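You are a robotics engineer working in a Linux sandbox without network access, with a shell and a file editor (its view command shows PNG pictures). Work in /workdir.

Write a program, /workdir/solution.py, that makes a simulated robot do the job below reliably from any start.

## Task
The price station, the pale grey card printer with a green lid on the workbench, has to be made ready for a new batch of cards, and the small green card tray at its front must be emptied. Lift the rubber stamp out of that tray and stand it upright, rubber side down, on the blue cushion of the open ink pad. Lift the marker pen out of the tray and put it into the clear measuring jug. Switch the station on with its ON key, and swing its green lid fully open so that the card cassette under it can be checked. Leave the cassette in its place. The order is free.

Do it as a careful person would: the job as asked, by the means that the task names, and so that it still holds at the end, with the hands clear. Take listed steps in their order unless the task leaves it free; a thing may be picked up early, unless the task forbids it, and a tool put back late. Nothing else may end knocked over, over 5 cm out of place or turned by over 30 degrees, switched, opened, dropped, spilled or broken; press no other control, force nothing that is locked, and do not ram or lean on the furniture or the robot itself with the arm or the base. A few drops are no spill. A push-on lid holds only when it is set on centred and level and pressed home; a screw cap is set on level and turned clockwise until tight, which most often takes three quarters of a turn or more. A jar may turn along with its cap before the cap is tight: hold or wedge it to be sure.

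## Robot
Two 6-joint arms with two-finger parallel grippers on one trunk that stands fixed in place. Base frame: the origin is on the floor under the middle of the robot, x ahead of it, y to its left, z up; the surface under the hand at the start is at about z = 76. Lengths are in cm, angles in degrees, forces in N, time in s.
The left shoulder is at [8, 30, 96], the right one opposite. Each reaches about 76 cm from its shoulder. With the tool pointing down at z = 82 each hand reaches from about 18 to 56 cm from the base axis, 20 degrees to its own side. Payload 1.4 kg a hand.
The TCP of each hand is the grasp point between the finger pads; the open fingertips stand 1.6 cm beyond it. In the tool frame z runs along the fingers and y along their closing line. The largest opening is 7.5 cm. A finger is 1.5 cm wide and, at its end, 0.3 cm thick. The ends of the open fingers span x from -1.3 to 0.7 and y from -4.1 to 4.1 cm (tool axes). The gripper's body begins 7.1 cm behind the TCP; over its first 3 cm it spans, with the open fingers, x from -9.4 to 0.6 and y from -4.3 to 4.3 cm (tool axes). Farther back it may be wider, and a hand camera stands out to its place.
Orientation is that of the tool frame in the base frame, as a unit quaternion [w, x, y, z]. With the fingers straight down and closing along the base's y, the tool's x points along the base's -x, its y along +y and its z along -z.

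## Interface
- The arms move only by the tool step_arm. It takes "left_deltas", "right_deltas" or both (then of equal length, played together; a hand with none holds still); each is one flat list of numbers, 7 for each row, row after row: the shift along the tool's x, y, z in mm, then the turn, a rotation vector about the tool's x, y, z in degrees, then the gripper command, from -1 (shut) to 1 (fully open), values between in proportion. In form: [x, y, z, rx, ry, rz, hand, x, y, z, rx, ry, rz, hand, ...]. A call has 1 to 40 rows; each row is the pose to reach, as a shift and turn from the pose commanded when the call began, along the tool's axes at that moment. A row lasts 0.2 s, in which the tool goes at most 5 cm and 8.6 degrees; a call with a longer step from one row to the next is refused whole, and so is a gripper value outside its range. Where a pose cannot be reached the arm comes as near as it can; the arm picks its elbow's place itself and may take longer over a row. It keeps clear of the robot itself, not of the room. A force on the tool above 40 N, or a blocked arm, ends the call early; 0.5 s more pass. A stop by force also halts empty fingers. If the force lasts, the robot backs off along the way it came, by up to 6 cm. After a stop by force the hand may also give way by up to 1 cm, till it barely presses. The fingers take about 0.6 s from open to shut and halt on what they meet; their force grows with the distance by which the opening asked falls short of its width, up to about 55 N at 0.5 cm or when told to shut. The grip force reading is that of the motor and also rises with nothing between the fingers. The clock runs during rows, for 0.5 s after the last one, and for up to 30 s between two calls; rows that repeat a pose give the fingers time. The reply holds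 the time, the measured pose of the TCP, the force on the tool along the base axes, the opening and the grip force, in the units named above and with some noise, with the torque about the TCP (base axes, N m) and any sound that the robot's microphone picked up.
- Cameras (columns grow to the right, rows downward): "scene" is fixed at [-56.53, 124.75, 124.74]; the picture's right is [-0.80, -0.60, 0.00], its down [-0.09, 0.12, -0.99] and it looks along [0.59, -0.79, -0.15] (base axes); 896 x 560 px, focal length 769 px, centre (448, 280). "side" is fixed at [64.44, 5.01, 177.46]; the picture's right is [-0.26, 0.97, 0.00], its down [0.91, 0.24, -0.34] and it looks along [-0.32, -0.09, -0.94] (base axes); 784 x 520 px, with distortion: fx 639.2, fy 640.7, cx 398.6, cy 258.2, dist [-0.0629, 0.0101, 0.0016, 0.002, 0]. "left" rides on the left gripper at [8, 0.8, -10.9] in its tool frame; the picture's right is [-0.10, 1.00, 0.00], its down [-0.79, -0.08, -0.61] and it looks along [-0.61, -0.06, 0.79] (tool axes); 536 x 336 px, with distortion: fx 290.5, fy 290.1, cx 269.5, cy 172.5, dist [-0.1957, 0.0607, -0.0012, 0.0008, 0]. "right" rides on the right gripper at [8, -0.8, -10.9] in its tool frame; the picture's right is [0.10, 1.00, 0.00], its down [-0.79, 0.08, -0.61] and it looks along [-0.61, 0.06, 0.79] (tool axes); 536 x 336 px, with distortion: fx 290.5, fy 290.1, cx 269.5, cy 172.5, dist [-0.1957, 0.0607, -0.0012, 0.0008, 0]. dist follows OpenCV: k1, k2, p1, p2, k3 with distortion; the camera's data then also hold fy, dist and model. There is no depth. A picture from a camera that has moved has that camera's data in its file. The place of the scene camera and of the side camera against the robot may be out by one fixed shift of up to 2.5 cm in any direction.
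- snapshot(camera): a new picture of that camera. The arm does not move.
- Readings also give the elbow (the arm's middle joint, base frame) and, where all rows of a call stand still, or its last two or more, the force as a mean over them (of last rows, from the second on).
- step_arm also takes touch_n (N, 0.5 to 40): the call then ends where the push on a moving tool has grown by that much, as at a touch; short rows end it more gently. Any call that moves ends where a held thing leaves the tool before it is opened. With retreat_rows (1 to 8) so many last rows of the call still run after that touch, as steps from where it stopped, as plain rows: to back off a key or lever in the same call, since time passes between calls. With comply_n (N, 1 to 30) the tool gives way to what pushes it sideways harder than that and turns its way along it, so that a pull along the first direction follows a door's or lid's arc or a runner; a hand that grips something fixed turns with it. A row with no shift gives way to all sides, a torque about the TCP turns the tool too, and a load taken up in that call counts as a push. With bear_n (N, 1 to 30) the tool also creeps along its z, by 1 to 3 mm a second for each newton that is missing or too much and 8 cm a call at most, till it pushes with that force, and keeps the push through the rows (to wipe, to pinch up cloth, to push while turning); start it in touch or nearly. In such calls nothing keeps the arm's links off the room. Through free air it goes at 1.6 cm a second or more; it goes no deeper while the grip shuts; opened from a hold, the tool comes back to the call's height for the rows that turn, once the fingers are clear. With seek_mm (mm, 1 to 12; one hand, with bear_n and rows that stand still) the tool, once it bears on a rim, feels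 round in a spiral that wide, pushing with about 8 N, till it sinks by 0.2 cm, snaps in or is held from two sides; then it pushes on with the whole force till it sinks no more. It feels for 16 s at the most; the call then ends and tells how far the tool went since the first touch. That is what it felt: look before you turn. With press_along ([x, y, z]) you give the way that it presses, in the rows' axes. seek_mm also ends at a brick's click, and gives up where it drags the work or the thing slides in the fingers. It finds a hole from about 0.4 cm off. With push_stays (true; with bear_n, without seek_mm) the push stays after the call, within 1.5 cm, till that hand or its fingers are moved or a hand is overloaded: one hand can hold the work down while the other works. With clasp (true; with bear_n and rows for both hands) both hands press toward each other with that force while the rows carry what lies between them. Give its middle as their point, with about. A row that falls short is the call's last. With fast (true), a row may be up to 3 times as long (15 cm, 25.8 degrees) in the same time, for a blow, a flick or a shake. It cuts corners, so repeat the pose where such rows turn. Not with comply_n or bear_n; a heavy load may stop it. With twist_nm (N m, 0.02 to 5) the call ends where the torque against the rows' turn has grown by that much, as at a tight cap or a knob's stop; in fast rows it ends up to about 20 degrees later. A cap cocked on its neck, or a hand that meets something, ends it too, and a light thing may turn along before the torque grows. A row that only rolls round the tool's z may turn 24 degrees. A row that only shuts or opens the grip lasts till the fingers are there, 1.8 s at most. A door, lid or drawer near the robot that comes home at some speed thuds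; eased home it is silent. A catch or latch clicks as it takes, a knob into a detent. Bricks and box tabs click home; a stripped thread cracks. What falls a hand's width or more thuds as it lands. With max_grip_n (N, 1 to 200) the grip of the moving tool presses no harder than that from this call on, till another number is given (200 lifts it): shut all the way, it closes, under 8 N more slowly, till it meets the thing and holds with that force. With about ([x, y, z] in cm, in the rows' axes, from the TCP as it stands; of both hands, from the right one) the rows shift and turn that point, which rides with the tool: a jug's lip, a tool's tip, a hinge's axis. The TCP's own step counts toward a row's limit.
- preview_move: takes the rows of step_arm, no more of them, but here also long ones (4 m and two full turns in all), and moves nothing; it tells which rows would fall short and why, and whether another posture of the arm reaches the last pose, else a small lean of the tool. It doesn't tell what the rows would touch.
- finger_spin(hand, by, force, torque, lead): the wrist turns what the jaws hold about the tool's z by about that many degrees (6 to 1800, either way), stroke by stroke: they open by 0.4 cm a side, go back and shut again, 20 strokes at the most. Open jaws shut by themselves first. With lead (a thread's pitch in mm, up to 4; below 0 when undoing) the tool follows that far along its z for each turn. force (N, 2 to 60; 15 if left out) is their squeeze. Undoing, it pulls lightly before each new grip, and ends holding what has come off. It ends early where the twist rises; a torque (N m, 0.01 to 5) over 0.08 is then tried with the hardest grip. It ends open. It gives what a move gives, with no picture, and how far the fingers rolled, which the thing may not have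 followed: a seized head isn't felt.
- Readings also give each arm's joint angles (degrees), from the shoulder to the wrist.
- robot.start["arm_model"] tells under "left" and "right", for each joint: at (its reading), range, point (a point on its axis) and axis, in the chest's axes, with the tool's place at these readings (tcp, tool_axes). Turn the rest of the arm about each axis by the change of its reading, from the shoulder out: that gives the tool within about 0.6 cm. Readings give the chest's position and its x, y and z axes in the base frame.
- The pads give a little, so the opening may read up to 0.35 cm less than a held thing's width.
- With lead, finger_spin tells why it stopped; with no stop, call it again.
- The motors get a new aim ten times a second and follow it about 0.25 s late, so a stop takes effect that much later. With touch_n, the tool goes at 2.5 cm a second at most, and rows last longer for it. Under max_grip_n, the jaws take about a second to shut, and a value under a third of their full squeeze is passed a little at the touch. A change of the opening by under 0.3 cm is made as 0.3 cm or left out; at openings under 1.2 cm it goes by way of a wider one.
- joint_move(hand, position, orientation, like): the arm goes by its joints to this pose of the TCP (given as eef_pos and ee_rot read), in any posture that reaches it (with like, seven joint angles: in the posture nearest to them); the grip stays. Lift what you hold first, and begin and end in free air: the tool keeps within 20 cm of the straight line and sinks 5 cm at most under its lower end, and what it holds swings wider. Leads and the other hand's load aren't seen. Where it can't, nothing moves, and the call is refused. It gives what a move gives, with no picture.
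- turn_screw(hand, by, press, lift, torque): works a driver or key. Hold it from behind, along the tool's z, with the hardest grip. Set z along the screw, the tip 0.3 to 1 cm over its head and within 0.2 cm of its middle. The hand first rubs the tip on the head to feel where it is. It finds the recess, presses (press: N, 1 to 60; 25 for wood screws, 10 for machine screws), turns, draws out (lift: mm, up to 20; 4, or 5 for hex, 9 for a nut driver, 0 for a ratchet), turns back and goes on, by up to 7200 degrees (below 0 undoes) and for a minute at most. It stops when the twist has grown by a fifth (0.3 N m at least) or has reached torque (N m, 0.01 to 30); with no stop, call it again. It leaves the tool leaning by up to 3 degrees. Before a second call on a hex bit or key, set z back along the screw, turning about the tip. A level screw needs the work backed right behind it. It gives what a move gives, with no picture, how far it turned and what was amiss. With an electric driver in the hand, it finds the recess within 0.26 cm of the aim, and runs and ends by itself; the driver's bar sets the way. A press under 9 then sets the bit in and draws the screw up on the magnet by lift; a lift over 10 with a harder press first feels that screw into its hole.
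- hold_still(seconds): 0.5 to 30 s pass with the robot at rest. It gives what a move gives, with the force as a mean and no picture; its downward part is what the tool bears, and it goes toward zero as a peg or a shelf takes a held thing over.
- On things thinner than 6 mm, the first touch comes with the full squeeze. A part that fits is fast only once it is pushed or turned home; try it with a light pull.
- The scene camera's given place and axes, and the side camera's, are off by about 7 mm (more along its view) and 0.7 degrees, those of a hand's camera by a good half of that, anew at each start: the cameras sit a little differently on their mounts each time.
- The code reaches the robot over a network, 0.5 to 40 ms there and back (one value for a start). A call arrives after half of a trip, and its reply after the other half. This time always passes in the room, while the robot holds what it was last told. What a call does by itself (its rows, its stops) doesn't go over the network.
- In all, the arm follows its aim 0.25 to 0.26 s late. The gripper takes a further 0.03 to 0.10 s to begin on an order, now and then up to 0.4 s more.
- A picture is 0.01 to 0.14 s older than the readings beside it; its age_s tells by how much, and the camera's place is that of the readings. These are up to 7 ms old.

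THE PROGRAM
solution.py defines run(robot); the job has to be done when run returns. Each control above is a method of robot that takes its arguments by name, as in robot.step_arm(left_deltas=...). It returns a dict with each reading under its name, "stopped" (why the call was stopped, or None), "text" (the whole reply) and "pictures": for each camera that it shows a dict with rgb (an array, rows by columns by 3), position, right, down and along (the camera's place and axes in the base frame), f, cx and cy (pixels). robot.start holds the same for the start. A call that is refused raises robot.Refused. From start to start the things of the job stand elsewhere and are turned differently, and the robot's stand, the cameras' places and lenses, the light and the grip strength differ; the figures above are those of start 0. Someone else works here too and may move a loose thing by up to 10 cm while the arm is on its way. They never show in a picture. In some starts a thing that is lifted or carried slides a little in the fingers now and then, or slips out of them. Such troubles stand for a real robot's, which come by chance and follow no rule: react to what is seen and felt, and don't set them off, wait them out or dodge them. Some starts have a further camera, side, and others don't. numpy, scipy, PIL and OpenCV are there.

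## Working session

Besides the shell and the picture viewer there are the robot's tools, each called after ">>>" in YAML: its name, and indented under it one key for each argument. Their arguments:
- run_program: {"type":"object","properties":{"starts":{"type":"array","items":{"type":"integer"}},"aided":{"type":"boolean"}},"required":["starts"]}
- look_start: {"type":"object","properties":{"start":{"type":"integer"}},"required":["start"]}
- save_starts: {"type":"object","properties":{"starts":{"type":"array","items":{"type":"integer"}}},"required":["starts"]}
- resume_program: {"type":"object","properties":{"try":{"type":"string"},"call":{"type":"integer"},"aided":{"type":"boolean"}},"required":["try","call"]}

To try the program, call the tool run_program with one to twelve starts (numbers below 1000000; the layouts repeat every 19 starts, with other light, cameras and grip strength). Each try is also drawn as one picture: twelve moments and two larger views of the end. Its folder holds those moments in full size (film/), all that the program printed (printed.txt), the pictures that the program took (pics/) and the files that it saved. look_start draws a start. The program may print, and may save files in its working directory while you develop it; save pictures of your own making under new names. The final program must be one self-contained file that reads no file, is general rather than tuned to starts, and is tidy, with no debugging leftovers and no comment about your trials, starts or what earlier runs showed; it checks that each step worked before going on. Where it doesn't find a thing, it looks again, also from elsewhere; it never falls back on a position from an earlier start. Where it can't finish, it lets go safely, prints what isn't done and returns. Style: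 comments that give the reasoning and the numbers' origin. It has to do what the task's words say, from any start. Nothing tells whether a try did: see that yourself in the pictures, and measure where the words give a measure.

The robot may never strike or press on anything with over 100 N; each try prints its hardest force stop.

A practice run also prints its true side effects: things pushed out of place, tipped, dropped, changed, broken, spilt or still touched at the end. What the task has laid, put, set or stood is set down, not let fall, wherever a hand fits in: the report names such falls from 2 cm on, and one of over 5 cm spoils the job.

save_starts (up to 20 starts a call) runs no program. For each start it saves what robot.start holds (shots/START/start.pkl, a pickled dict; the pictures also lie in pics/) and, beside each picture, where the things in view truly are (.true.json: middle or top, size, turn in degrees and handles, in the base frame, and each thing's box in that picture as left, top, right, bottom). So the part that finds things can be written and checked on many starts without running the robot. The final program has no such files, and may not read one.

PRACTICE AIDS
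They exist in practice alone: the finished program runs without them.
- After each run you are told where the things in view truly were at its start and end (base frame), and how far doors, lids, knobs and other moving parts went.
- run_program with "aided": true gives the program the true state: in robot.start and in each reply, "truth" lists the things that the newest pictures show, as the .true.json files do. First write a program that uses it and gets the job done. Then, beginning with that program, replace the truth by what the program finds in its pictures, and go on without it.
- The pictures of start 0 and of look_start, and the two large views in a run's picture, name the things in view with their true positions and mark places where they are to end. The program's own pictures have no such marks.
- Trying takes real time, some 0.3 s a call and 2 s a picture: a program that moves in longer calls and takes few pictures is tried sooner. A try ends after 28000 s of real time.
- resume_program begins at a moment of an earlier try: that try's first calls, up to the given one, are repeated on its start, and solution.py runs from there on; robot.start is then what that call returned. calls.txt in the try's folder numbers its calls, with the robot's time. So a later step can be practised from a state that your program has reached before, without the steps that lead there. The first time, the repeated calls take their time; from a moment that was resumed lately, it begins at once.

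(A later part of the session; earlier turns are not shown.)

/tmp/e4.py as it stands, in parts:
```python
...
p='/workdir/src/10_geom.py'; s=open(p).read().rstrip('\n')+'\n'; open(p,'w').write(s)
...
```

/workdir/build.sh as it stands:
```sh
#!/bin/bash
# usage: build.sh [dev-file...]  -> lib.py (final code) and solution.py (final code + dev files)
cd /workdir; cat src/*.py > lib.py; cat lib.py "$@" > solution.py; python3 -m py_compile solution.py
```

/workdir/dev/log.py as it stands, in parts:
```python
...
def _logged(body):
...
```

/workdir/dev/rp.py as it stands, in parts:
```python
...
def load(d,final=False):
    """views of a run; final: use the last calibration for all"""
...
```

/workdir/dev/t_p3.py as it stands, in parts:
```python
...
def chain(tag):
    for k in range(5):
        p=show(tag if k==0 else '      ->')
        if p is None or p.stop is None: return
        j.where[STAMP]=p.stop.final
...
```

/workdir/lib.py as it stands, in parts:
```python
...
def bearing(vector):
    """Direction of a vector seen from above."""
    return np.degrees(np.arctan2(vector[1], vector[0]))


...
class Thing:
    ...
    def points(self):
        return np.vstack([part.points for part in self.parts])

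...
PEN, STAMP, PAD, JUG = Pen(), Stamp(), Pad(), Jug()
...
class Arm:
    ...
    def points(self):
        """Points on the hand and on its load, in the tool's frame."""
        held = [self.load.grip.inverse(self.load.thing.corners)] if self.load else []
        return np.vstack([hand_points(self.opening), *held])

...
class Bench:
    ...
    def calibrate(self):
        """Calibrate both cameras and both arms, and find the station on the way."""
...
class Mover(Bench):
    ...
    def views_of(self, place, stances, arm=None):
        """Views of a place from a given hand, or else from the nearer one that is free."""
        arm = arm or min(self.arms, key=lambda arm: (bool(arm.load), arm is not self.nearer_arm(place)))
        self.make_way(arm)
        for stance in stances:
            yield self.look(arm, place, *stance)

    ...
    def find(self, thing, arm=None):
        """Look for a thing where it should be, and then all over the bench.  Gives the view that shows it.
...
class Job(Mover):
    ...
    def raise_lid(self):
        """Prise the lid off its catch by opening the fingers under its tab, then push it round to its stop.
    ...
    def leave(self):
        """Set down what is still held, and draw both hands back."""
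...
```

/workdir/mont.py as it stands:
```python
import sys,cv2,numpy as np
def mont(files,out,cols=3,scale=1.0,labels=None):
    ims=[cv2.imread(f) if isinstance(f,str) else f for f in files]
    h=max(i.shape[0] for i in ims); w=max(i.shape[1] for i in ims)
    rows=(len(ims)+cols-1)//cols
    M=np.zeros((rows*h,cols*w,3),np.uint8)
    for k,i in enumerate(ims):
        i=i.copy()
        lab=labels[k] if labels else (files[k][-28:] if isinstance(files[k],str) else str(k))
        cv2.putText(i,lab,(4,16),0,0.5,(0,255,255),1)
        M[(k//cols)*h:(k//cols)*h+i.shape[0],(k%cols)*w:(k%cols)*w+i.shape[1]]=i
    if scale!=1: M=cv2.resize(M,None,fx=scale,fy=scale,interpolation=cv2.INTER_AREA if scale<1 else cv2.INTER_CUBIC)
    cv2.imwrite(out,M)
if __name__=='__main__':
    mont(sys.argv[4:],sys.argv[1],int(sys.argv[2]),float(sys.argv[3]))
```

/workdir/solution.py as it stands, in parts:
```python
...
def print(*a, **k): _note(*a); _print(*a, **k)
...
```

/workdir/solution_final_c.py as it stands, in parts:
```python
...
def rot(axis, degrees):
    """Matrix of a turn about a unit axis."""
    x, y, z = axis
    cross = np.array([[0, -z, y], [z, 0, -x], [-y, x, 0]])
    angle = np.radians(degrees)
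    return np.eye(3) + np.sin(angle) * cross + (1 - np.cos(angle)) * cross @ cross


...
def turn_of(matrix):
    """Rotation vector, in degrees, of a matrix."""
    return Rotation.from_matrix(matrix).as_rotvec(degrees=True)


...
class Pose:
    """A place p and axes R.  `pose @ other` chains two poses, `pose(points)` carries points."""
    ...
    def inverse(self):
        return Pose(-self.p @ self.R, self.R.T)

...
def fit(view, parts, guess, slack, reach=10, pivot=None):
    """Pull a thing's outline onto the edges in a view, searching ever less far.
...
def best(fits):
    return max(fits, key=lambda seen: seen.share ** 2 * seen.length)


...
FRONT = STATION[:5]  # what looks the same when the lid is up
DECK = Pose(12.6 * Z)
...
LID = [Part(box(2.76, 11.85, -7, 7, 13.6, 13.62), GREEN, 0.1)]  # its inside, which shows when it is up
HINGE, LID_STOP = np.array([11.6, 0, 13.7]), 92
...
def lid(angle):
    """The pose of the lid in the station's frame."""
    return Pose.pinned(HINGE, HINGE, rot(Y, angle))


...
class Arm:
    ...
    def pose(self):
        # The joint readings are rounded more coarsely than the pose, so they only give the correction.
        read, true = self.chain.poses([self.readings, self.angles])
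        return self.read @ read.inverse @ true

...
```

```bash
cd /workdir; cp solution_final_c.py solution.py; grep -E 'calibrated|station|lid|raised' runs/050_start3003/trace.txt; cd dev; cat > t_lid.py <<'E'
from rp import *
import re,os
def cases():
    for d in sorted(glob.glob('/workdir/runs/*/trace.txt')):
        d=os.path.dirname(d); T=open(d+'/trace.txt').read().split('\n')
        if not os.path.exists(d+'/log.pkl'): continue
        raised=False; last=None; out=[]
        for l in T:
            w=l.split()
            if len(w)>2 and w[1]=='station': last=int(w[2][1:])
            if len(w)>1 and w[1]=='raised': raised=True
            if len(w)>2 and w[1]=='lid': out.append((last,raised,w[2]))
        if out: yield os.path.basename(d),out
if __name__=='__main__':
    D=[]
    for d,out in cases():
        try: b,V=load(d)
        except Exception as e: print(d,e); continue
        L=pickle.load(open(f'/workdir/runs/{d}/log.pkl','rb'))
        for i,raised,said in out[:3]:
            D.append((d,i,raised,said,V[i],Pose(*L['views'][i]['station'])))
    for x in D: del x[4].reply
    pickle.dump(D,open('/tmp/lids.pkl','wb')); print(len(D))
E
python3 t_lid.py; cat > t_lid2.py <<'E'
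from rp import *
D=pickle.load(open('/tmp/lids.pkl','rb'))
for d,i,raised,said,v,S in D:
    if not raised: continue
    s=fit(v,FRONT,S,(0.7,0.7,0.7,1,1,1.5),pivot=S@DECK); pose=s.pose; st=Pose(pose(DECK.p)-DECK.p,rot(Z,pose.yaw))
    row=[]
    for base in (st,pose):
        hinge=base@Pose(HINGE)
        seen=best(fit(v,LID,base@lid(a),(0.2,0.2,0.2,0.3,6,0.3),pivot=hinge) for a in range(0,97,8))
        row.append('%.1f sh%.2f l%.0f'%(turn_of(base.R.T@seen.pose.R)[1],seen.share,seen.length))
    print(d[:14],i,said,'|',' | '.join(row),'| st sh%.2f tilt'%s.share,turn_of(st.R.T@pose.R),'cam',st.inverse(v.camera.p))
E
python3 t_lid2.py
```

```text
32 calibrated 55.3 -6.7 75.9 1.2 -0.8 2.1 -2.5 3.1 0.8 0.2 | 1.1 -2.2 2.3 -3.5 0.8 -1.2
151 station v27 55.9 -6.6 76.4 1.5
158 station v28 56.0 -6.7 76.4 1.4
161 station v29 55.4 -6.8 76.1 1.2
161 lid False
165 station v30 55.8 -6.8 76.1 1.4
180 raised
183 station v31 55.5 -6.7 76.0 1.2
183 lid False
187 station v32 55.8 -6.8 76.1 0.5
202 raised
205 station v33 55.5 -6.7 76.0 1.1
205 lid False
209 station v34 55.8 -6.8 76.2 0.5
225 raised
228 station v35 55.5 -6.7 76.0 1.1
228 lid False
232 station v36 55.8 -6.8 76.1 0.6
249 raised
252 station v37 55.5 -6.8 76.0 1.2
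252 lid False
Not done: could not open the lid, because 4 tries did not bring it about.
112
012_start0 55 False | 27.6 sh0.53 l21 | 29.8 sh0.54 l21 | st sh0.99 tilt [ 0.67 -2.05  0.01] cam [-10.26 -16.04  30.72]
012_start0 58 False | 29.8 sh0.41 l17 | 30.6 sh0.40 l16 | st sh0.95 tilt [ 0.29 -0.8   0.  ] cam [-10.43 -16.04  31.39]
012_start2 36 True | 87.7 sh0.85 l29 | 87.5 sh0.86 l29 | st sh1.00 tilt [-0.08  0.09  0.  ] cam [-16.37  -8.19  34.99]
012_start3 33 False | 27.3 sh0.57 l23 | 29.5 sh0.66 l27 | st sh0.99 tilt [ 0.51 -2.04  0.01] cam [-10.78 -16.48  31.16]
012_start3 36 False | 28.4 sh0.49 l20 | 30.6 sh0.53 l22 | st sh0.99 tilt [ 0.47 -2.03  0.01] cam [-10.85 -16.54  31.47]
013_start3 33 True | 92.4 sh0.88 l31 | 92.6 sh0.86 l31 | st sh1.00 tilt [-0.29 -0.48 -0.  ] cam [-16.52  -8.12  34.66]
013_start4 34 True | 91.4 sh0.82 l28 | 91.4 sh0.82 l28 | st sh0.99 tilt [-0.3   0.27  0.  ] cam [-16.42  -9.58  34.85]
013_start5 43 True | 89.8 sh0.88 l32 | 89.5 sh0.89 l32 | st sh1.00 tilt [-0.25  0.16  0.  ] cam [-20.18  -5.75  30.38]
013_start6 31 True | 92.4 sh0.94 l33 | 92.5 sh0.94 l33 | st sh1.00 tilt [-0.43 -0.38 -0.  ] cam [-17.22  -6.36  35.41]
013_start7 82 True | 92.3 sh0.91 l32 | 92.5 sh0.91 l32 | st sh1.00 tilt [ 0.04 -0.18  0.  ] cam [-16.23  -7.38  34.59]
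013_start8 71 True | 89.6 sh0.87 l30 | 89.3 sh0.86 l30 | st sh1.00 tilt [-0.16  0.11  0.  ] cam [-19.58  -7.77  30.01]
014_start10 33 True | 93.2 sh0.92 l33 | 92.7 sh0.91 l32 | st sh1.00 tilt [ 0.03  0.47 -0.  ] cam [-17.43  -5.78  35.17]
014_start11 35 True | 92.2 sh0.90 l33 | 92.3 sh0.90 l33 | st sh1.00 tilt [-0.06 -0.15 -0.  ] cam [-17.18  -6.21  34.61]
014_start5 37 False | 78.2 sh0.91 l32 | 77.9 sh0.91 l32 | st sh1.00 tilt [-0.16  0.23  0.  ] cam [-21.36  -6.21  29.91]
014_start5 39 False | 89.4 sh0.88 l32 | 89.2 sh0.88 l32 | st sh1.00 tilt [-0.22  0.2   0.  ] cam [-20.35  -6.15  30.64]
014_start7 33 True | 92.2 sh0.91 l32 | 92.2 sh0.91 l32 | st sh1.00 tilt [ 0.03 -0.06  0.  ] cam [-16.19  -7.78  34.78]
014_start8 45 False | 89.5 sh0.88 l31 | 90.2 sh0.88 l31 | st sh1.00 tilt [-0.23  0.1   0.  ] cam [-19.7   -7.71  30.1 ]
014_start8 47 True | 89.9 sh0.87 l30 | 90.7 sh0.88 l31 | st sh1.00 tilt [-0.13  0.1   0.  ] cam [-19.78  -7.72  29.98]
014_start9 35 True | 92.5 sh0.90 l32 | 92.6 sh0.90 l32 | st sh0.99 tilt [-0.02  0.12  0.  ] cam [-17.15  -5.25  34.95]
025_start12 35 False | 92.4 sh0.36 l13 | 95.5 sh0.36 l13 | st sh0.24 tilt [ 0.1   0.34 -0.  ] cam [-16.39  -7.14  35.75]
025_start12 37 True | 90.9 sh0.90 l31 | 91.3 sh0.91 l31 | st sh1.00 tilt [-0.4  -0.51 -0.  ] cam [-19.82  -7.39  30.13]
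025_start13 42 False | 75.4 sh0.88 l30 | 75.4 sh0.88 l30 | st sh0.99 tilt [-0.02  0.04  0.  ] cam [-21.88  -7.28  30.13]
025_start13 44 True | 88.5 sh0.83 l30 | 88.5 sh0.83 l30 | st sh1.00 tilt [-0.06  0.05  0.  ] cam [-20.26  -6.87  30.34]
025_start14 43 False | 77.7 sh0.74 l28 | 77.7 sh0.74 l28 | st sh0.27 tilt [-0.05  0.02  0.  ] cam [-17.96  -6.22  35.41]
025_start14 45 True | 92.6 sh0.95 l34 | 92.9 sh0.96 l34 | st sh1.00 tilt [-0.26 -0.3  -0.  ] cam [-17.56  -6.32  35.37]
025_start15 32 False | 75.7 sh0.76 l23 | 75.5 sh0.75 l23 | st sh0.18 tilt [-0.1   0.01  0.  ] cam [-16.76  -6.91  34.52]
025_start15 34 True | 91.0 sh0.88 l30 | 89.7 sh0.87 l30 | st sh1.00 tilt [-0.09  0.22  0.  ] cam [-18.92  -8.07  30.14]
026_start12 32 True | 92.7 sh0.88 l30 | 92.4 sh0.88 l30 | st sh1.00 tilt [-0.44 -0.63 -0.  ] cam [-16.55  -7.46  35.27]
026_start16 33 True | 92.0 sh0.94 l32 | 91.7 sh0.94 l32 | st sh1.00 tilt [-0.06  0.44  0.  ] cam [-16.48  -7.88  35.27]
026_start17 41 True | 89.3 sh0.82 l28 | 89.1 sh0.82 l28 | st sh1.00 tilt [ 0.22  0.08 -0.  ] cam [-18.32 -10.3   29.86]
026_start18 41 True | 92.0 sh0.96 l30 | 91.6 sh0.96 l30 | st sh1.00 tilt [-0.35 -0.19 -0.  ] cam [-17.3   -6.54  34.38]
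026_start5 50 True | 89.5 sh0.88 l32 | 89.5 sh0.88 l32 | st sh1.00 tilt [-0.38  0.23  0.  ] cam [-20.37  -5.66  30.32]
026_start8 35 True | 90.4 sh0.83 l29 | 89.0 sh0.83 l29 | st sh1.00 tilt [-0.27  0.14  0.  ] cam [-19.75  -7.44  30.09]
027_start19 32 True | 90.9 sh0.87 l34 | 90.4 sh0.87 l34 | st sh1.00 tilt [ 0.03  0.38 -0.  ] cam [-16.9   -7.57  34.37]
027_start20 45 True | 89.3 sh0.84 l29 | 89.2 sh0.84 l29 | st sh1.00 tilt [-0.2  -0.11 -0.  ] cam [-18.32 -10.11  30.72]
027_start21 33 True | 91.9 sh0.88 l32 | 92.0 sh0.84 l31 | st sh1.00 tilt [-0.04  0.    0.  ] cam [-16.51  -7.39  34.63]
027_start22 33 True | 92.5 sh0.91 l32 | 92.9 sh0.90 l32 | st sh1.00 tilt [-0.35 -0.7  -0.  ] cam [-15.74  -7.35  34.82]
027_start23 34 True | 92.0 sh0.81 l28 | 92.1 sh0.81 l28 | st sh1.00 tilt [-0.04 -0.24 -0.  ] cam [-16.31  -9.27  35.31]
027_start24 34 False | 87.8 sh0.98 l36 | 87.7 sh0.98 l36 | st sh1.00 tilt [-0.08  0.04  0.  ] cam [-20.22  -5.47  30.21]
027_start24 36 True | 88.8 sh0.96 l35 | 89.1 sh0.95 l35 | st sh1.00 tilt [-0.22  0.08  0.  ] cam [-20.34  -5.57  30.32]
027_start25 31 True | 92.4 sh0.91 l32 | 92.3 sh0.90 l32 | st sh1.00 tilt [-0.19 -0.14 -0.  ] cam [-17.25  -6.49  34.86]
027_start26 36 True | 92.5 sh0.93 l34 | 92.2 sh0.93 l33 | st sh1.00 tilt [ 0.04  0.36 -0.  ] cam [-16.86  -7.93  34.81]
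028_start27 31 True | 92.0 sh0.91 l32 | 91.9 sh0.91 l32 | st sh1.00 tilt [-0.09 -0.04 -0.  ] cam [-19.09  -8.04  30.11]
028_start28 36 True | 92.9 sh0.99 l34 | 93.5 sh0.99 l34 | st sh1.00 tilt [-0.16 -0.65 -0.  ] cam [-17.27  -5.24  35.09]
028_start29 31 True | 88.6 sh0.90 l28 | 91.3 sh0.91 l28 | st sh1.00 tilt [-0.02  0.2   0.  ] cam [-17.23  -6.25  34.54]
028_start30 33 True | 92.2 sh0.93 l29 | 92.0 sh0.93 l29 | st sh1.00 tilt [-0.15  0.14  0.  ] cam [-16.86  -6.63  34.57]
028_start31 32 True | 92.0 sh0.92 l34 | 91.9 sh0.91 l34 | st sh1.00 tilt [-0.35 -0.21 -0.  ] cam [-17.51  -7.86  35.44]
028_start32 38 True | 90.1 sh0.89 l31 | 90.6 sh0.88 l31 | st sh1.00 tilt [-0.23 -0.1  -0.  ] cam [-19.9   -5.41  30.59]
029_start33 38 True | 91.5 sh0.94 l36 | 91.5 sh0.94 l36 | st sh1.00 tilt [ 0.02  0.04 -0.  ] cam [-17.38  -5.35  34.55]
029_start34 30 True | 91.0 sh0.92 l32 | 90.5 sh0.91 l32 | st sh1.00 tilt [-0.09  0.11  0.  ] cam [-19.23  -8.23  30.43]
029_start35 31 True | 92.9 sh0.89 l32 | 92.9 sh0.89 l32 | st sh1.00 tilt [-0.26 -0.16 -0.  ] cam [-16.32  -7.51  34.57]
029_start36 31 True | 90.6 sh0.87 l31 | 90.4 sh0.87 l31 | st sh1.00 tilt [-0.03  0.21  0.  ] cam [-19.08 -10.72  29.85]
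029_start37 33 True | 89.5 sh0.90 l28 | 88.4 sh0.92 l29 | st sh0.99 tilt [-0.4   0.27  0.  ] cam [-17.61  -6.31  34.89]
029_start38 31 True | 88.1 sh0.81 l28 | 88.0 sh0.81 l28 | st sh0.99 tilt [-0.16 -0.08 -0.  ] cam [-15.8   -7.59  34.89]
029_start39 31 True | 89.2 sh0.92 l33 | 89.3 sh0.83 l30 | st sh0.99 tilt [ 0.43  0.55 -0.  ] cam [-18.83  -9.84  30.01]
029_start40 32 True | 92.0 sh0.89 l32 | 88.6 sh0.89 l32 | st sh1.00 tilt [-0.3  -0.45 -0.  ] cam [-17.21  -7.44  35.75]
031_start1004 31 True | 92.2 sh0.87 l33 | 92.6 sh0.87 l33 | st sh1.00 tilt [ 0.13 -0.27  0.  ] cam [-16.31  -7.5   34.58]
046_start2008 36 True | 88.4 sh0.97 l34 | 88.2 sh0.97 l34 | st sh1.00 tilt [-0.22  0.17  0.  ] cam [-20.24  -5.59  30.48]
050_start3003 31 False | 85.5 sh0.86 l31 | 85.6 sh0.86 l30 | st sh1.00 tilt [ 0.11  0.03 -0.  ] cam [-18.89 -10.38  30.08]
050_start3003 33 False | 86.5 sh0.85 l30 | 85.7 sh0.84 l29 | st sh1.00 tilt [-0.02  0.08  0.  ] cam [-18.7  -10.65  30.22]
```

```bash
cd /workdir; cat > dev/lidviews.py <<'E'


def _body(robot):
    global LID_STOP
    job = Job(robot); job.calibrate(); job.hints = {}
    job.find(JUG)
    marks = []
    for stop in (62 + int(job.where[JUG].p[0] * 100) % 15, 92):
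        LID_STOP = stop; job.raise_lid(); LID_STOP = 92; job.lid_angle = 92
        place = job.station((5, 0, 15))
        for name, arm, off, distance, tilt in (('R40', job.right, 40, 30, 25), ('R55', job.right, 55, 30, 25), ('R70', job.right, 70, 30, 25), ('L50', job.left, -50, 30, 25)):
            swing = job.station.yaw + off - bearing(place - arm.chain.points[0])
            view = next(job.views_of(place, [(distance, tilt, swing)], arm))
            marks.append((name, view.index))
    _pickle.dump(marks, open('marks.pkl', 'wb'))
    job.leave()
run = _logged(_body)
E
./build.sh dev/log.py dev/lidviews.py
```

```text
(no output)
```

>>> run_program:
  starts: [3003,2008,3001,38,29,3006]
  aided: true

```text
start 3003: the program ran to its end; ended at 184 s after 106 calls; force stops 0; side effects: none; picture: runs/051_start3003/film.png
truly, at the start (base frame, cm): rubber stamp middle [49.0, -9.5, 82.3], turned 0.0 degrees; pad top [32.1, 13.0, 77.4], turned 72.0 degrees; marker pen middle [46.0, -3.8, 79.3], turned 0.0 degrees; measuring jug middle [52.0, 33.0, 83.2], turned 150.0 degrees; price station power key middle [55.2, -1.0, 88.6], slid to -0.0 (shut 0.0, open 0.2); price station lid middle [62.0, -7.0, 89.7], turned to -0.0 degrees (shut 0.0, open 92.0); ink pad middle [28.6, 14.1, 76.8], turned 72.0 degrees; price station print key middle [55.2, -13.0, 88.6], slid to -0.0 (shut 0.0, open 0.2); sponge middle [52.0, 48.0, 77.6]; price station middle [59.3, -6.9, 85.2], turned -90.0 degrees; returns card middle [55.0, 60.0, 76.0], turned -5.0 degrees; price station plug middle [77.8, -22.5, 84.8], turned -90.0 degrees; price station cord middle [75.7, -18.1, 77.5]; cleaning cloth middle [78.9, 20.6, 76.1], its own corners [[66.4,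 33.7, 76.1], [65.5, 10.0, 76.3], [89.8, 8.6, 76.1], [90.7, 32.3, 76.2]], 100% lying open
truly, at the end (base frame, cm): rubber stamp middle [49.0, -9.5, 82.3], turned 0.0 degrees; pad top [32.1, 13.0, 77.4], turned 72.0 degrees; marker pen middle [46.0, -3.8, 79.3], turned 0.0 degrees; measuring jug middle [52.0, 33.0, 83.2], turned 150.0 degrees; price station power key middle [55.2, -1.0, 88.6], slid to -0.0 (shut 0.0, open 0.2); price station lid middle [67.0, -7.0, 94.5], turned to 92.0 degrees (shut 0.0, open 92.0); sponge middle [52.0, 48.0, 77.6]; returns card middle [55.0, 60.0, 76.0], turned -5.0 degrees
truly, parts that move: price station power key slides from 0 (shut) to 2 (open) mm: -0 at the start, -0 to -0 on the way, -0 at the end; price station lid turns from 0 (shut) to 92 (open) degrees: -0 at the start, -0 to 92 on the way, 92 at the end; price station print key slides from 0 (shut) to 2 (open) mm: -0 at the start, -0 to -0 on the way, -0 at the end
calls 106 views 17 real s 183 cpu 10

start 2008: the program ran to its end; ended at 183 s after 104 calls; force stops 0; side effects: none; picture: runs/051_start2008/film.png
truly, at the start (base frame, cm): rubber stamp middle [54.0, -19.5, 82.3], turned 0.0 degrees; pad top [38.3, 39.7, 77.4], turned -171.0 degrees; marker pen middle [51.0, -13.8, 79.3], turned 0.0 degrees; measuring jug middle [53.0, 16.0, 83.2], turned 151.0 degrees; price station power key middle [60.2, -11.0, 88.6], slid to -0.0 (shut 0.0, open 0.2); price station lid middle [67.0, -17.0, 89.7], turned to -0.0 degrees (shut 0.0, open 92.0); ink pad middle [38.8, 36.1, 76.8], turned -171.0 degrees; price station print key middle [60.2, -23.0, 88.6], slid to -0.0 (shut 0.0, open 0.2); sponge middle [57.0, 38.0, 77.6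]; returns card middle [60.0, 50.0, 76.0], turned -5.0 degrees; price station middle [64.3, -16.9, 85.2], turned -90.0 degrees; kitchen scale tare button middle [55.4, 60.5, 77.9], slid to -0.0 (shut 0.0, open 0.2); price station plug middle [82.8, -32.5, 84.8], turned -90.0 degrees; price station cord middle [80.7, -28.1, 77.5]; kitchen scale middle [64.0, 66.0, 76.9], turned -90.0 degrees
truly, at the end (base frame, cm): rubber stamp middle [54.1, -19.5, 82.3], turned 0.0 degrees; pad top [38.3, 39.7, 77.4], turned -171.0 degrees; marker pen middle [51.1, -13.8, 79.3], turned 0.0 degrees; measuring jug middle [53.0, 16.0, 83.2], turned 151.0 degrees; price station power key middle [60.3, -11.0, 88.6], slid to -0.0 (shut 0.0, open 0.2); price station lid middle [72.1, -17.0, 94.5], turned to 92.0 degrees (shut 0.0, open 92.0); ink pad middle [38.8, 36.1, 76.8], turned -171.0 degrees; kitchen scale tare button middle [55.4, 60.5, 77.9], slid to -0.0 (shut 0.0, open 0.2); sponge middle [57.0, 38.0, 77.6]
truly, parts that move: price station power key slides from 0 (shut) to 2 (open) mm: -0 at the start, -0 to -0 on the way, -0 at the end; price station lid turns from 0 (shut) to 92 (open) degrees: -0 at the start, -0 to 92 on the way, 92 at the end; price station print key slides from 0 (shut) to 2 (open) mm: -0 at the start, -0 to -0 on the way, -0 at the end; kitchen scale tare button slides from 0 (shut) to 2 (open) mm: -0 at the start, -0 to -0 on the way, -0 at the end
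calls 104 views 17 real s 186 cpu 10

start 3001: the program ran to its end; ended at 130 s after 78 calls; force stops 0; side effects: none; picture: runs/051_start3001/film.png
truly, at the start (base frame, cm): rubber stamp middle [44.0, -19.5, 82.3], turned 0.0 degrees; pad top [22.0, 20.5, 77.4], turned -153.0 degrees; marker pen middle [41.0, -13.8, 79.3], turned 0.0 degrees; measuring jug middle [51.9, 6.3, 83.2], turned 108.0 degrees; price station power key middle [50.2, -11.0, 88.6], slid to -0.0 (shut 0.0, open 0.2); price station lid middle [57.0, -17.0, 89.7], turned to -0.0 degrees (shut 0.0, open 92.0); price station print key middle [50.2, -23.0, 88.6], slid to -0.0 (shut 0.0, open 0.2); sponge middle [47.0, 38.0, 77.6]; card cassette middle [58.0, -17.0, 87.5], turned -90.0 degrees; ink pad middle [23.7, 17.3, 76.8], turned -153.0 degrees; price station middle [54.3, -16.9, 85.2], turned -90.0 degrees; returns card middle [50.0, 50.0, 76.0], turned -5.0 degrees; price station plug middle [72.8, -32.5, 84.8], turned -90.0 degrees; price station cord middle [70.7, -28.1, 77.5]; kitchen scale middle [54.0, 66.0, 76.9], turned -90.0 degrees; cleaning cloth middle [73.9, 10.6, 76.1], its own corners [[61.4, 23.7, 76.1], [60.5, 0.0, 76.3], [84.8, -1.4, 76.1], [85.7, 22.3, 76.2]], 100% lying open
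truly, at the end (base frame, cm): rubber stamp middle [44.0, -19.5, 82.3], turned 0.0 degrees; pad top [22.0, 20.5, 77.4], turned -153.0 degrees; marker pen middle [41.0, -13.8, 79.3], turned 0.0 degrees; measuring jug middle [51.9, 6.3, 83.2], turned 108.0 degrees; price station power key middle [50.2, -11.0, 88.6], slid to -0.0 (shut 0.0, open 0.2); price station lid middle [61.0, -17.0, 94.4], turned to 80.5 degrees (shut 0.0, open 92.0); price station print key middle [50.2, -23.0, 88.6], slid to -0.0 (shut 0.0, open 0.2); card cassette middle [58.0, -17.0, 87.5], turned -90.0 degrees; price station middle [54.3, -16.9, 85.2], turned -90.0 degrees; price station cord middle [70.7, -28.1, 77.5]; price station plug middle [72.8, -32.5, 84.8], turned -90.0 degrees; sponge middle [47.0, 38.0, 77.6]; cleaning cloth middle [73.9, 10.6, 76.1], its own corners [[61.4, 23.7, 76.1], [60.5, 0.0, 76.3], [84.8, -1.4, 76.1], [85.7, 22.3, 76.2]], 100% lying open; ink pad middle [23.7, 17.3, 76.8], turned -153.0 degrees
truly, parts that move: price station power key slides from 0 (shut) to 2 (open) mm: -0 at the start, -0 to -0 on the way, -0 at the end; price station lid turns from 0 (shut) to 92 (open) degrees: -0 at the start, -0 to 80.5 on the way, 80.5 at the end; price station print key slides from 0 (shut) to 2 (open) mm: -0 at the start, -0 to -0 on the way, -0 at the end; kitchen scale tare button slides from 0 (shut) to 2 (open) mm: -0 at the start, -0 to -0 on the way, -0 at the end
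Traceback (most recent call last):
  File "solution.py", line 1562, in run
    try: body(p)
         ~~~~^^^
  File "solution.py", line 1577, in _body
    LID_STOP = stop; job.raise_lid(); LID_STOP = 92; job.lid_angle = 92
                     ~~~~~~~~~~~~~^^
  File "solution.py", line 1439, in raise_lid
    self.note_station(self.view(arm))
    ~~~~~~~~~~~~~~~~~^^^^^^^^^^^^^^^^
  File "solution.py", line 1362, in note_station
    raise Mishap("the price station does not look as it did")
<run_path>.Mishap: the price station does not look as it did
calls 78 views 13 real s 128 cpu 9

start 38: the program ran to its end; ended at 183 s after 103 calls; force stops 0; side effects: none; picture: runs/051_start38/film.png
truly, at the start (base frame, cm): rubber stamp middle [49.0, -14.5, 82.3], turned 0.0 degrees; pad top [30.2, 5.0, 77.4], turned 30.0 degrees; marker pen middle [46.0, -8.8, 79.3], turned 0.0 degrees; measuring jug middle [53.5, 13.9, 83.2], turned -77.0 degrees; price station power key middle [55.2, -6.0, 88.6], slid to -0.0 (shut 0.0, open 0.2); price station lid middle [62.0, -12.0, 89.7], turned to -0.0 degrees (shut 0.0, open 92.0); price station print key middle [55.2, -18.0, 88.6], slid to -0.0 (shut 0.0, open 0.2); sponge middle [52.0, 43.0, 77.6]; ink pad middle [28.4, 8.1, 76.8], turned 30.0 degrees; card cassette middle [63.0, -12.0, 87.5], turned -90.0 degrees; price station middle [59.3, -11.9, 85.2], turned -90.0 degrees; returns card middle [55.0, 55.0, 76.0], turned -5.0 degrees; price station plug middle [77.8, -27.5, 84.8], turned -90.0 degrees; kitchen scale tare button middle [50.4, 65.5, 77.9], slid to -0.0 (shut 0.0, open 0.2); price station cord middle [75.7, -23.1, 77.5]; cleaning cloth middle [78.9, 15.6, 76.1], its own corners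 [[66.4, 28.7, 76.1], [65.5, 5.0, 76.3], [89.8, 3.6, 76.1], [90.7, 27.3, 76.2]], 100% lying open
truly, at the end (base frame, cm): rubber stamp middle [49.0, -14.5, 82.3], turned 0.0 degrees; pad top [30.2, 5.0, 77.4], turned 30.0 degrees; marker pen middle [46.0, -8.8, 79.3], turned 0.0 degrees; measuring jug middle [53.5, 13.9, 83.2], turned -77.0 degrees; price station power key middle [55.2, -6.0, 88.6], slid to -0.0 (shut 0.0, open 0.2); price station lid middle [67.0, -12.0, 94.5], turned to 92.0 degrees (shut 0.0, open 92.0); kitchen scale tare button middle [50.4, 65.5, 77.9], slid to -0.0 (shut 0.0, open 0.2); sponge middle [52.0, 43.0, 77.6]; returns card middle [55.0, 55.0, 76.0], turned -5.0 degrees
truly, parts that move: price station power key slides from 0 (shut) to 2 (open) mm: -0 at the start, -0 to -0 on the way, -0 at the end; price station lid turns from 0 (shut) to 92 (open) degrees: -0 at the start, -0 to 92 on the way, 92 at the end; price station print key slides from 0 (shut) to 2 (open) mm: -0 at the start, -0 to -0 on the way, -0 at the end; kitchen scale tare button slides from 0 (shut) to 2 (open) mm: -0 at the start, -0 to -0 on the way, -0 at the end
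calls 103 views 17 real s 187 cpu 10

start 29: the program ran to its end; ended at 183 s after 103 calls; force stops 0; side effects: none; picture: runs/051_start29/film.png
truly, at the start (base frame, cm): rubber stamp middle [49.0, -19.5, 82.3], turned 0.0 degrees; pad top [37.4, 19.5, 77.4], turned 98.0 degrees; marker pen middle [46.0, -13.8, 79.3], turned 0.0 degrees; measuring jug middle [53.8, 19.0, 83.2], turned -67.0 degrees; price station power key middle [55.2, -11.0, 88.6], slid to -0.0 (shut 0.0, open 0.2); price station lid middle [62.0, -17.0, 89.7], turned to -0.0 degrees (shut 0.0, open 92.0); ink pad middle [33.8, 19.0, 76.8], turned 98.0 degrees; price station print key middle [55.2, -23.0, 88.6], slid to -0.0 (shut 0.0, open 0.2); sponge middle [52.0, 38.0, 77.6]; price station middle [59.3, -16.9, 85.2], turned -90.0 degrees; returns card middle [55.0, 50.0, 76.0], turned -5.0 degrees; kitchen scale tare button middle [50.4, 60.5, 77.9], slid to -0.0 (shut 0.0, open 0.2); price station plug middle [77.8, -32.5, 84.8], turned -90.0 degrees; price station cord middle [75.7, -28.1, 77.5]; kitchen scale middle [59.0, 66.0, 76.9], turned -90.0 degrees
truly, at the end (base frame, cm): rubber stamp middle [49.1, -19.5, 82.3], turned 0.0 degrees; pad top [37.4, 19.5, 77.4], turned 98.0 degrees; marker pen middle [46.0, -13.8, 79.3], turned 0.0 degrees; measuring jug middle [53.8, 19.0, 83.2], turned -67.0 degrees; price station power key middle [55.3, -11.0, 88.6], slid to -0.0 (shut 0.0, open 0.2); price station lid middle [67.0, -17.0, 94.5], turned to 92.0 degrees (shut 0.0, open 92.0); kitchen scale tare button middle [50.4, 60.5, 77.9], slid to -0.0 (shut 0.0, open 0.2); sponge middle [52.0, 38.0, 77.6]; returns card middle [55.0, 50.0, 76.0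], turned -5.0 degrees; kitchen scale middle [59.0, 66.0, 76.9], turned -90.0 degrees
truly, parts that move: price station power key slides from 0 (shut) to 2 (open) mm: -0 at the start, -0 to -0 on the way, -0 at the end; price station lid turns from 0 (shut) to 92 (open) degrees: -0 at the start, -0 to 92 on the way, 92 at the end; price station print key slides from 0 (shut) to 2 (open) mm: -0 at the start, -0 to -0 on the way, -0 at the end; kitchen scale tare button slides from 0 (shut) to 2 (open) mm: -0 at the start, -0 to -0 on the way, -0 at the end
calls 103 views 17 real s 184 cpu 10

start 3006: the program ran to its end; ended at 182 s after 104 calls; force stops 0; side effects: none; picture: runs/051_start3006/film.png
truly, at the start (base frame, cm): rubber stamp middle [49.0, -9.5, 82.3], turned 0.0 degrees; pad top [30.9, 34.2, 77.4], turned 169.0 degrees; marker pen middle [46.0, -3.8, 79.3], turned 0.0 degrees; measuring jug middle [53.7, 30.3, 83.2], turned -4.0 degrees; price station power key middle [55.2, -1.0, 88.6], slid to -0.0 (shut 0.0, open 0.2); price station lid middle [62.0, -7.0, 89.7], turned to -0.0 degrees (shut 0.0, open 92.0); ink pad middle [30.2, 30.6, 76.8], turned 169.0 degrees; price station print key middle [55.2, -13.0, 88.6], slid to -0.0 (shut 0.0, open 0.2); sponge middle [52.0, 48.0, 77.6]; price station middle [59.3, -6.9, 85.2], turned -90.0 degrees; returns card middle [55.0, 60.0, 76.0], turned -5.0 degrees; price station plug middle [77.8, -22.5, 84.8], turned -90.0 degrees; price station cord middle [75.7, -18.1, 77.5]; cleaning cloth middle [78.9, 20.6, 76.1], its own corners [[66.4, 33.7, 76.1], [65.5, 10.0, 76.3], [89.8, 8.6, 76.1], [90.7, 32.3, 76.2]], 100% lying open; kitchen scale tare button middle [50.4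, 70.5, 77.9], slid to -0.0 (shut 0.0, open 0.2)
truly, at the end (base frame, cm): rubber stamp middle [49.0, -9.5, 82.3], turned 0.0 degrees; pad top [30.9, 34.2, 77.4], turned 169.0 degrees; marker pen middle [46.0, -3.8, 79.3], turned 0.0 degrees; measuring jug middle [53.7, 30.3, 83.2], turned -4.0 degrees; price station power key middle [55.2, -1.0, 88.6], slid to -0.0 (shut 0.0, open 0.2); price station lid middle [67.0, -7.0, 94.5], turned to 92.0 degrees (shut 0.0, open 92.0); ink pad middle [30.2, 30.6, 76.8], turned 169.0 degrees; sponge middle [52.0, 48.0, 77.6]; kitchen scale tare button middle [50.4, 70.5, 77.9], slid to -0.0 (shut 0.0, open 0.2); returns card middle [55.0, 60.0, 76.0], turned -5.0 degrees
truly, parts that move: price station power key slides from 0 (shut) to 2 (open) mm: -0 at the start, -0 to -0 on the way, -0 at the end; price station lid turns from 0 (shut) to 92 (open) degrees: -0 at the start, -0 to 92 on the way, 92 at the end; price station print key slides from 0 (shut) to 2 (open) mm: -0 at the start, -0 to -0 on the way, -0 at the end; kitchen scale tare button slides from 0 (shut) to 2 (open) mm: -0 at the start, -0 to -0 on the way, -0 at the end
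calls 104 views 17 real s 181 cpu 9
```

```bash
cd /workdir; ls; ls runs | tail -20; ls runs/051_*; cat dev/lidviews.py; cat dev/t_lid2.py; cat dev/rp.py; cat build.sh
```

```text
__pycache__
build.sh
camu.py
dev
fitfinger.py
fitst.py
fitst2.py
kin.py
lib.py
mont.py
pics
runs
shots
solution.py
solution_final_a.py
solution_final_b.py
solution_final_c.py
src
src_ctx4
src_ctx5
src_ctx6
src_ctx7
src_ctx8
start0
summ.py
v
vis0.py
zoom.py
048_start2008
049_start3001
049_start3002
049_start3003
049_start3004
049_start3005
049_start3006
049_start3007
049_start3008
049_start3009
049_start3010
049_start3011
049_start3012
050_start3003
051_start2008
051_start29
051_start3001
051_start3003
051_start3006
051_start38
runs/051_start2008:
calls.txt
film
film.png
log.pkl
marks.pkl
pics
printed.txt
solution.py

runs/051_start29:
calls.txt
film
film.png
log.pkl
marks.pkl
pics
printed.txt
solution.py

runs/051_start3001:
calls.txt
film
film.png
log.pkl
pics
printed.txt
solution.py

runs/051_start3003:
calls.txt
film
film.png
log.pkl
marks.pkl
pics
printed.txt
solution.py

runs/051_start3006:
calls.txt
film
film.png
log.pkl
marks.pkl
pics
printed.txt
solution.py

runs/051_start38:
calls.txt
film
film.png
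log.pkl
marks.pkl
pics
printed.txt
solution.py


def _body(robot):
    global LID_STOP
    job = Job(robot); job.calibrate(); job.hints = {}
    job.find(JUG)
    marks = []
    for stop in (62 + int(job.where[JUG].p[0] * 100) % 15, 92):
        LID_STOP = stop; job.raise_lid(); LID_STOP = 92; job.lid_angle = 92
        place = job.station((5, 0, 15))
        for name, arm, off, distance, tilt in (('R40', job.right, 40, 30, 25), ('R55', job.right, 55, 30, 25), ('R70', job.right, 70, 30, 25), ('L50', job.left, -50, 30, 25)):
            swing = job.station.yaw + off - bearing(place - arm.chain.points[0])
            view = next(job.views_of(place, [(distance, tilt, swing)], arm))
            marks.append((name, view.index))
    _pickle.dump(marks, open('marks.pkl', 'wb'))
    job.leave()
run = _logged(_body)
from rp import *
D=pickle.load(open('/tmp/lids.pkl','rb'))
for d,i,raised,said,v,S in D:
    if not raised: continue
    s=fit(v,FRONT,S,(0.7,0.7,0.7,1,1,1.5),pivot=S@DECK); pose=s.pose; st=Pose(pose(DECK.p)-DECK.p,rot(Z,pose.yaw))
    row=[]
    for base in (st,pose):
        hinge=base@Pose(HINGE)
        seen=best(fit(v,LID,base@lid(a),(0.2,0.2,0.2,0.3,6,0.3),pivot=hinge) for a in range(0,97,8))
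        row.append('%.1f sh%.2f l%.0f'%(turn_of(base.R.T@seen.pose.R)[1],seen.share,seen.length))
    print(d[:14],i,said,'|',' | '.join(row),'| st sh%.2f tilt'%s.share,turn_of(st.R.T@pose.R),'cam',st.inverse(v.camera.p))
import sys; sys.path.insert(0,'/workdir')
from lib import *
import lib,pickle,glob,time
from mont import mont
np.set_printoptions(precision=2,suppress=True,linewidth=170)
class Fake: pass
def load(d,final=False):
    """views of a run; final: use the last calibration for all"""
    L=pickle.load(open(f'/workdir/runs/{d}/log.pkl','rb')); r=Fake(); r.start=L['start']; b=Bench(r); V=[]
    b.station=Pose(*L['station']) if L['station'] else None
    for e in L['views']:
        a=b.left if e['hand']=='left' else b.right
        a.note(e['reply']); a.errors=L['errors'][e['hand']] if final else e['errors']; a.mount_error=e['mount']; a.bench=e['bench']
        rgb=cv2.imdecode(e['png'],1); v=a.view_of({**e['picture'],'rgb':rgb}); v.raw=rgb; v.hand=e['hand']; v.tool=a.pose; v.truth=e['truth']; v.call=e['call']; v.opening=a.opening; v.reply=e['reply']; V.append(v)
    return b,V
def truth_pose(b,T,name):
    K=np.r_[np.array(T['price station lid']['centre'][:2])-[6.8,0],76]; M=b.station@Pose(-K)
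    if name=='pad': t=T['pad']; return M@Pose.level(*t['top'],t['yaw'])
    if name=='jug': t=T['measuring jug']; return M@Pose(np.r_[t['centre'][:2],76]-1.35*rot(Z,t['yaw'])@X,rot(Z,t['yaw']))
    if name=='pen': t=T['marker pen']; return M@Pose.level(*t['centre'],t['yaw'])
    if name=='stamp': t=T['rubber stamp']; return M@Pose.level(*t['centre'][:2],t['foot_top_z'][0],t['yaw'])
def draw(view,parts=None,pose=None,im=None,s=2,gain=True):
    if im is None:
        raw=view.raw.astype('f4'); raw=(raw*(min(2,110/raw[:150].mean()) if gain else 1)).clip(0,255).astype('u1')
        im=cv2.resize(raw[...,::-1],None,fx=s,fy=s,interpolation=cv2.INTER_CUBIC)
    if parts is not None:
        P,px,n,ok=view.edges(parts,pose,2)
        for u,o in zip(view.project(pose(P)),ok): cv2.circle(im,tuple((u*s+(s-1)/2).round().astype(int)),max(1,s//2) if s>1 else 0,(0,255,0) if o else (255,0,255),-1)
    return im
def crop(im,view,p,w=110,h=90,s=2):
    u=(view.project(p)*s).astype(int); x=int(np.clip(u[0]-w*s,0,im.shape[1]-2*w*s)); y=int(np.clip(u[1]-h*s,0,im.shape[0]-2*h*s))
    return im[y:y+2*h*s,x:x+2*w*s]
if __name__=='__main__':
    b,V=load(sys.argv[1]); ids=list(map(int,sys.argv[2:])) or range(len(V))
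    mont([draw(V[i],s=1) for i in ids],'/workdir/v/a.png',3 if len(ids)<=12 else 4,1 if len(ids)<=12 else .75,labels=[f'{i} {V[i].hand} c{V[i].call}' for i in ids])
#!/bin/bash
# usage: build.sh [dev-file...]  -> lib.py (final code) and solution.py (final code + dev files)
cd /workdir; cat src/*.py > lib.py; cat lib.py "$@" > solution.py; python3 -m py_compile solution.py
```

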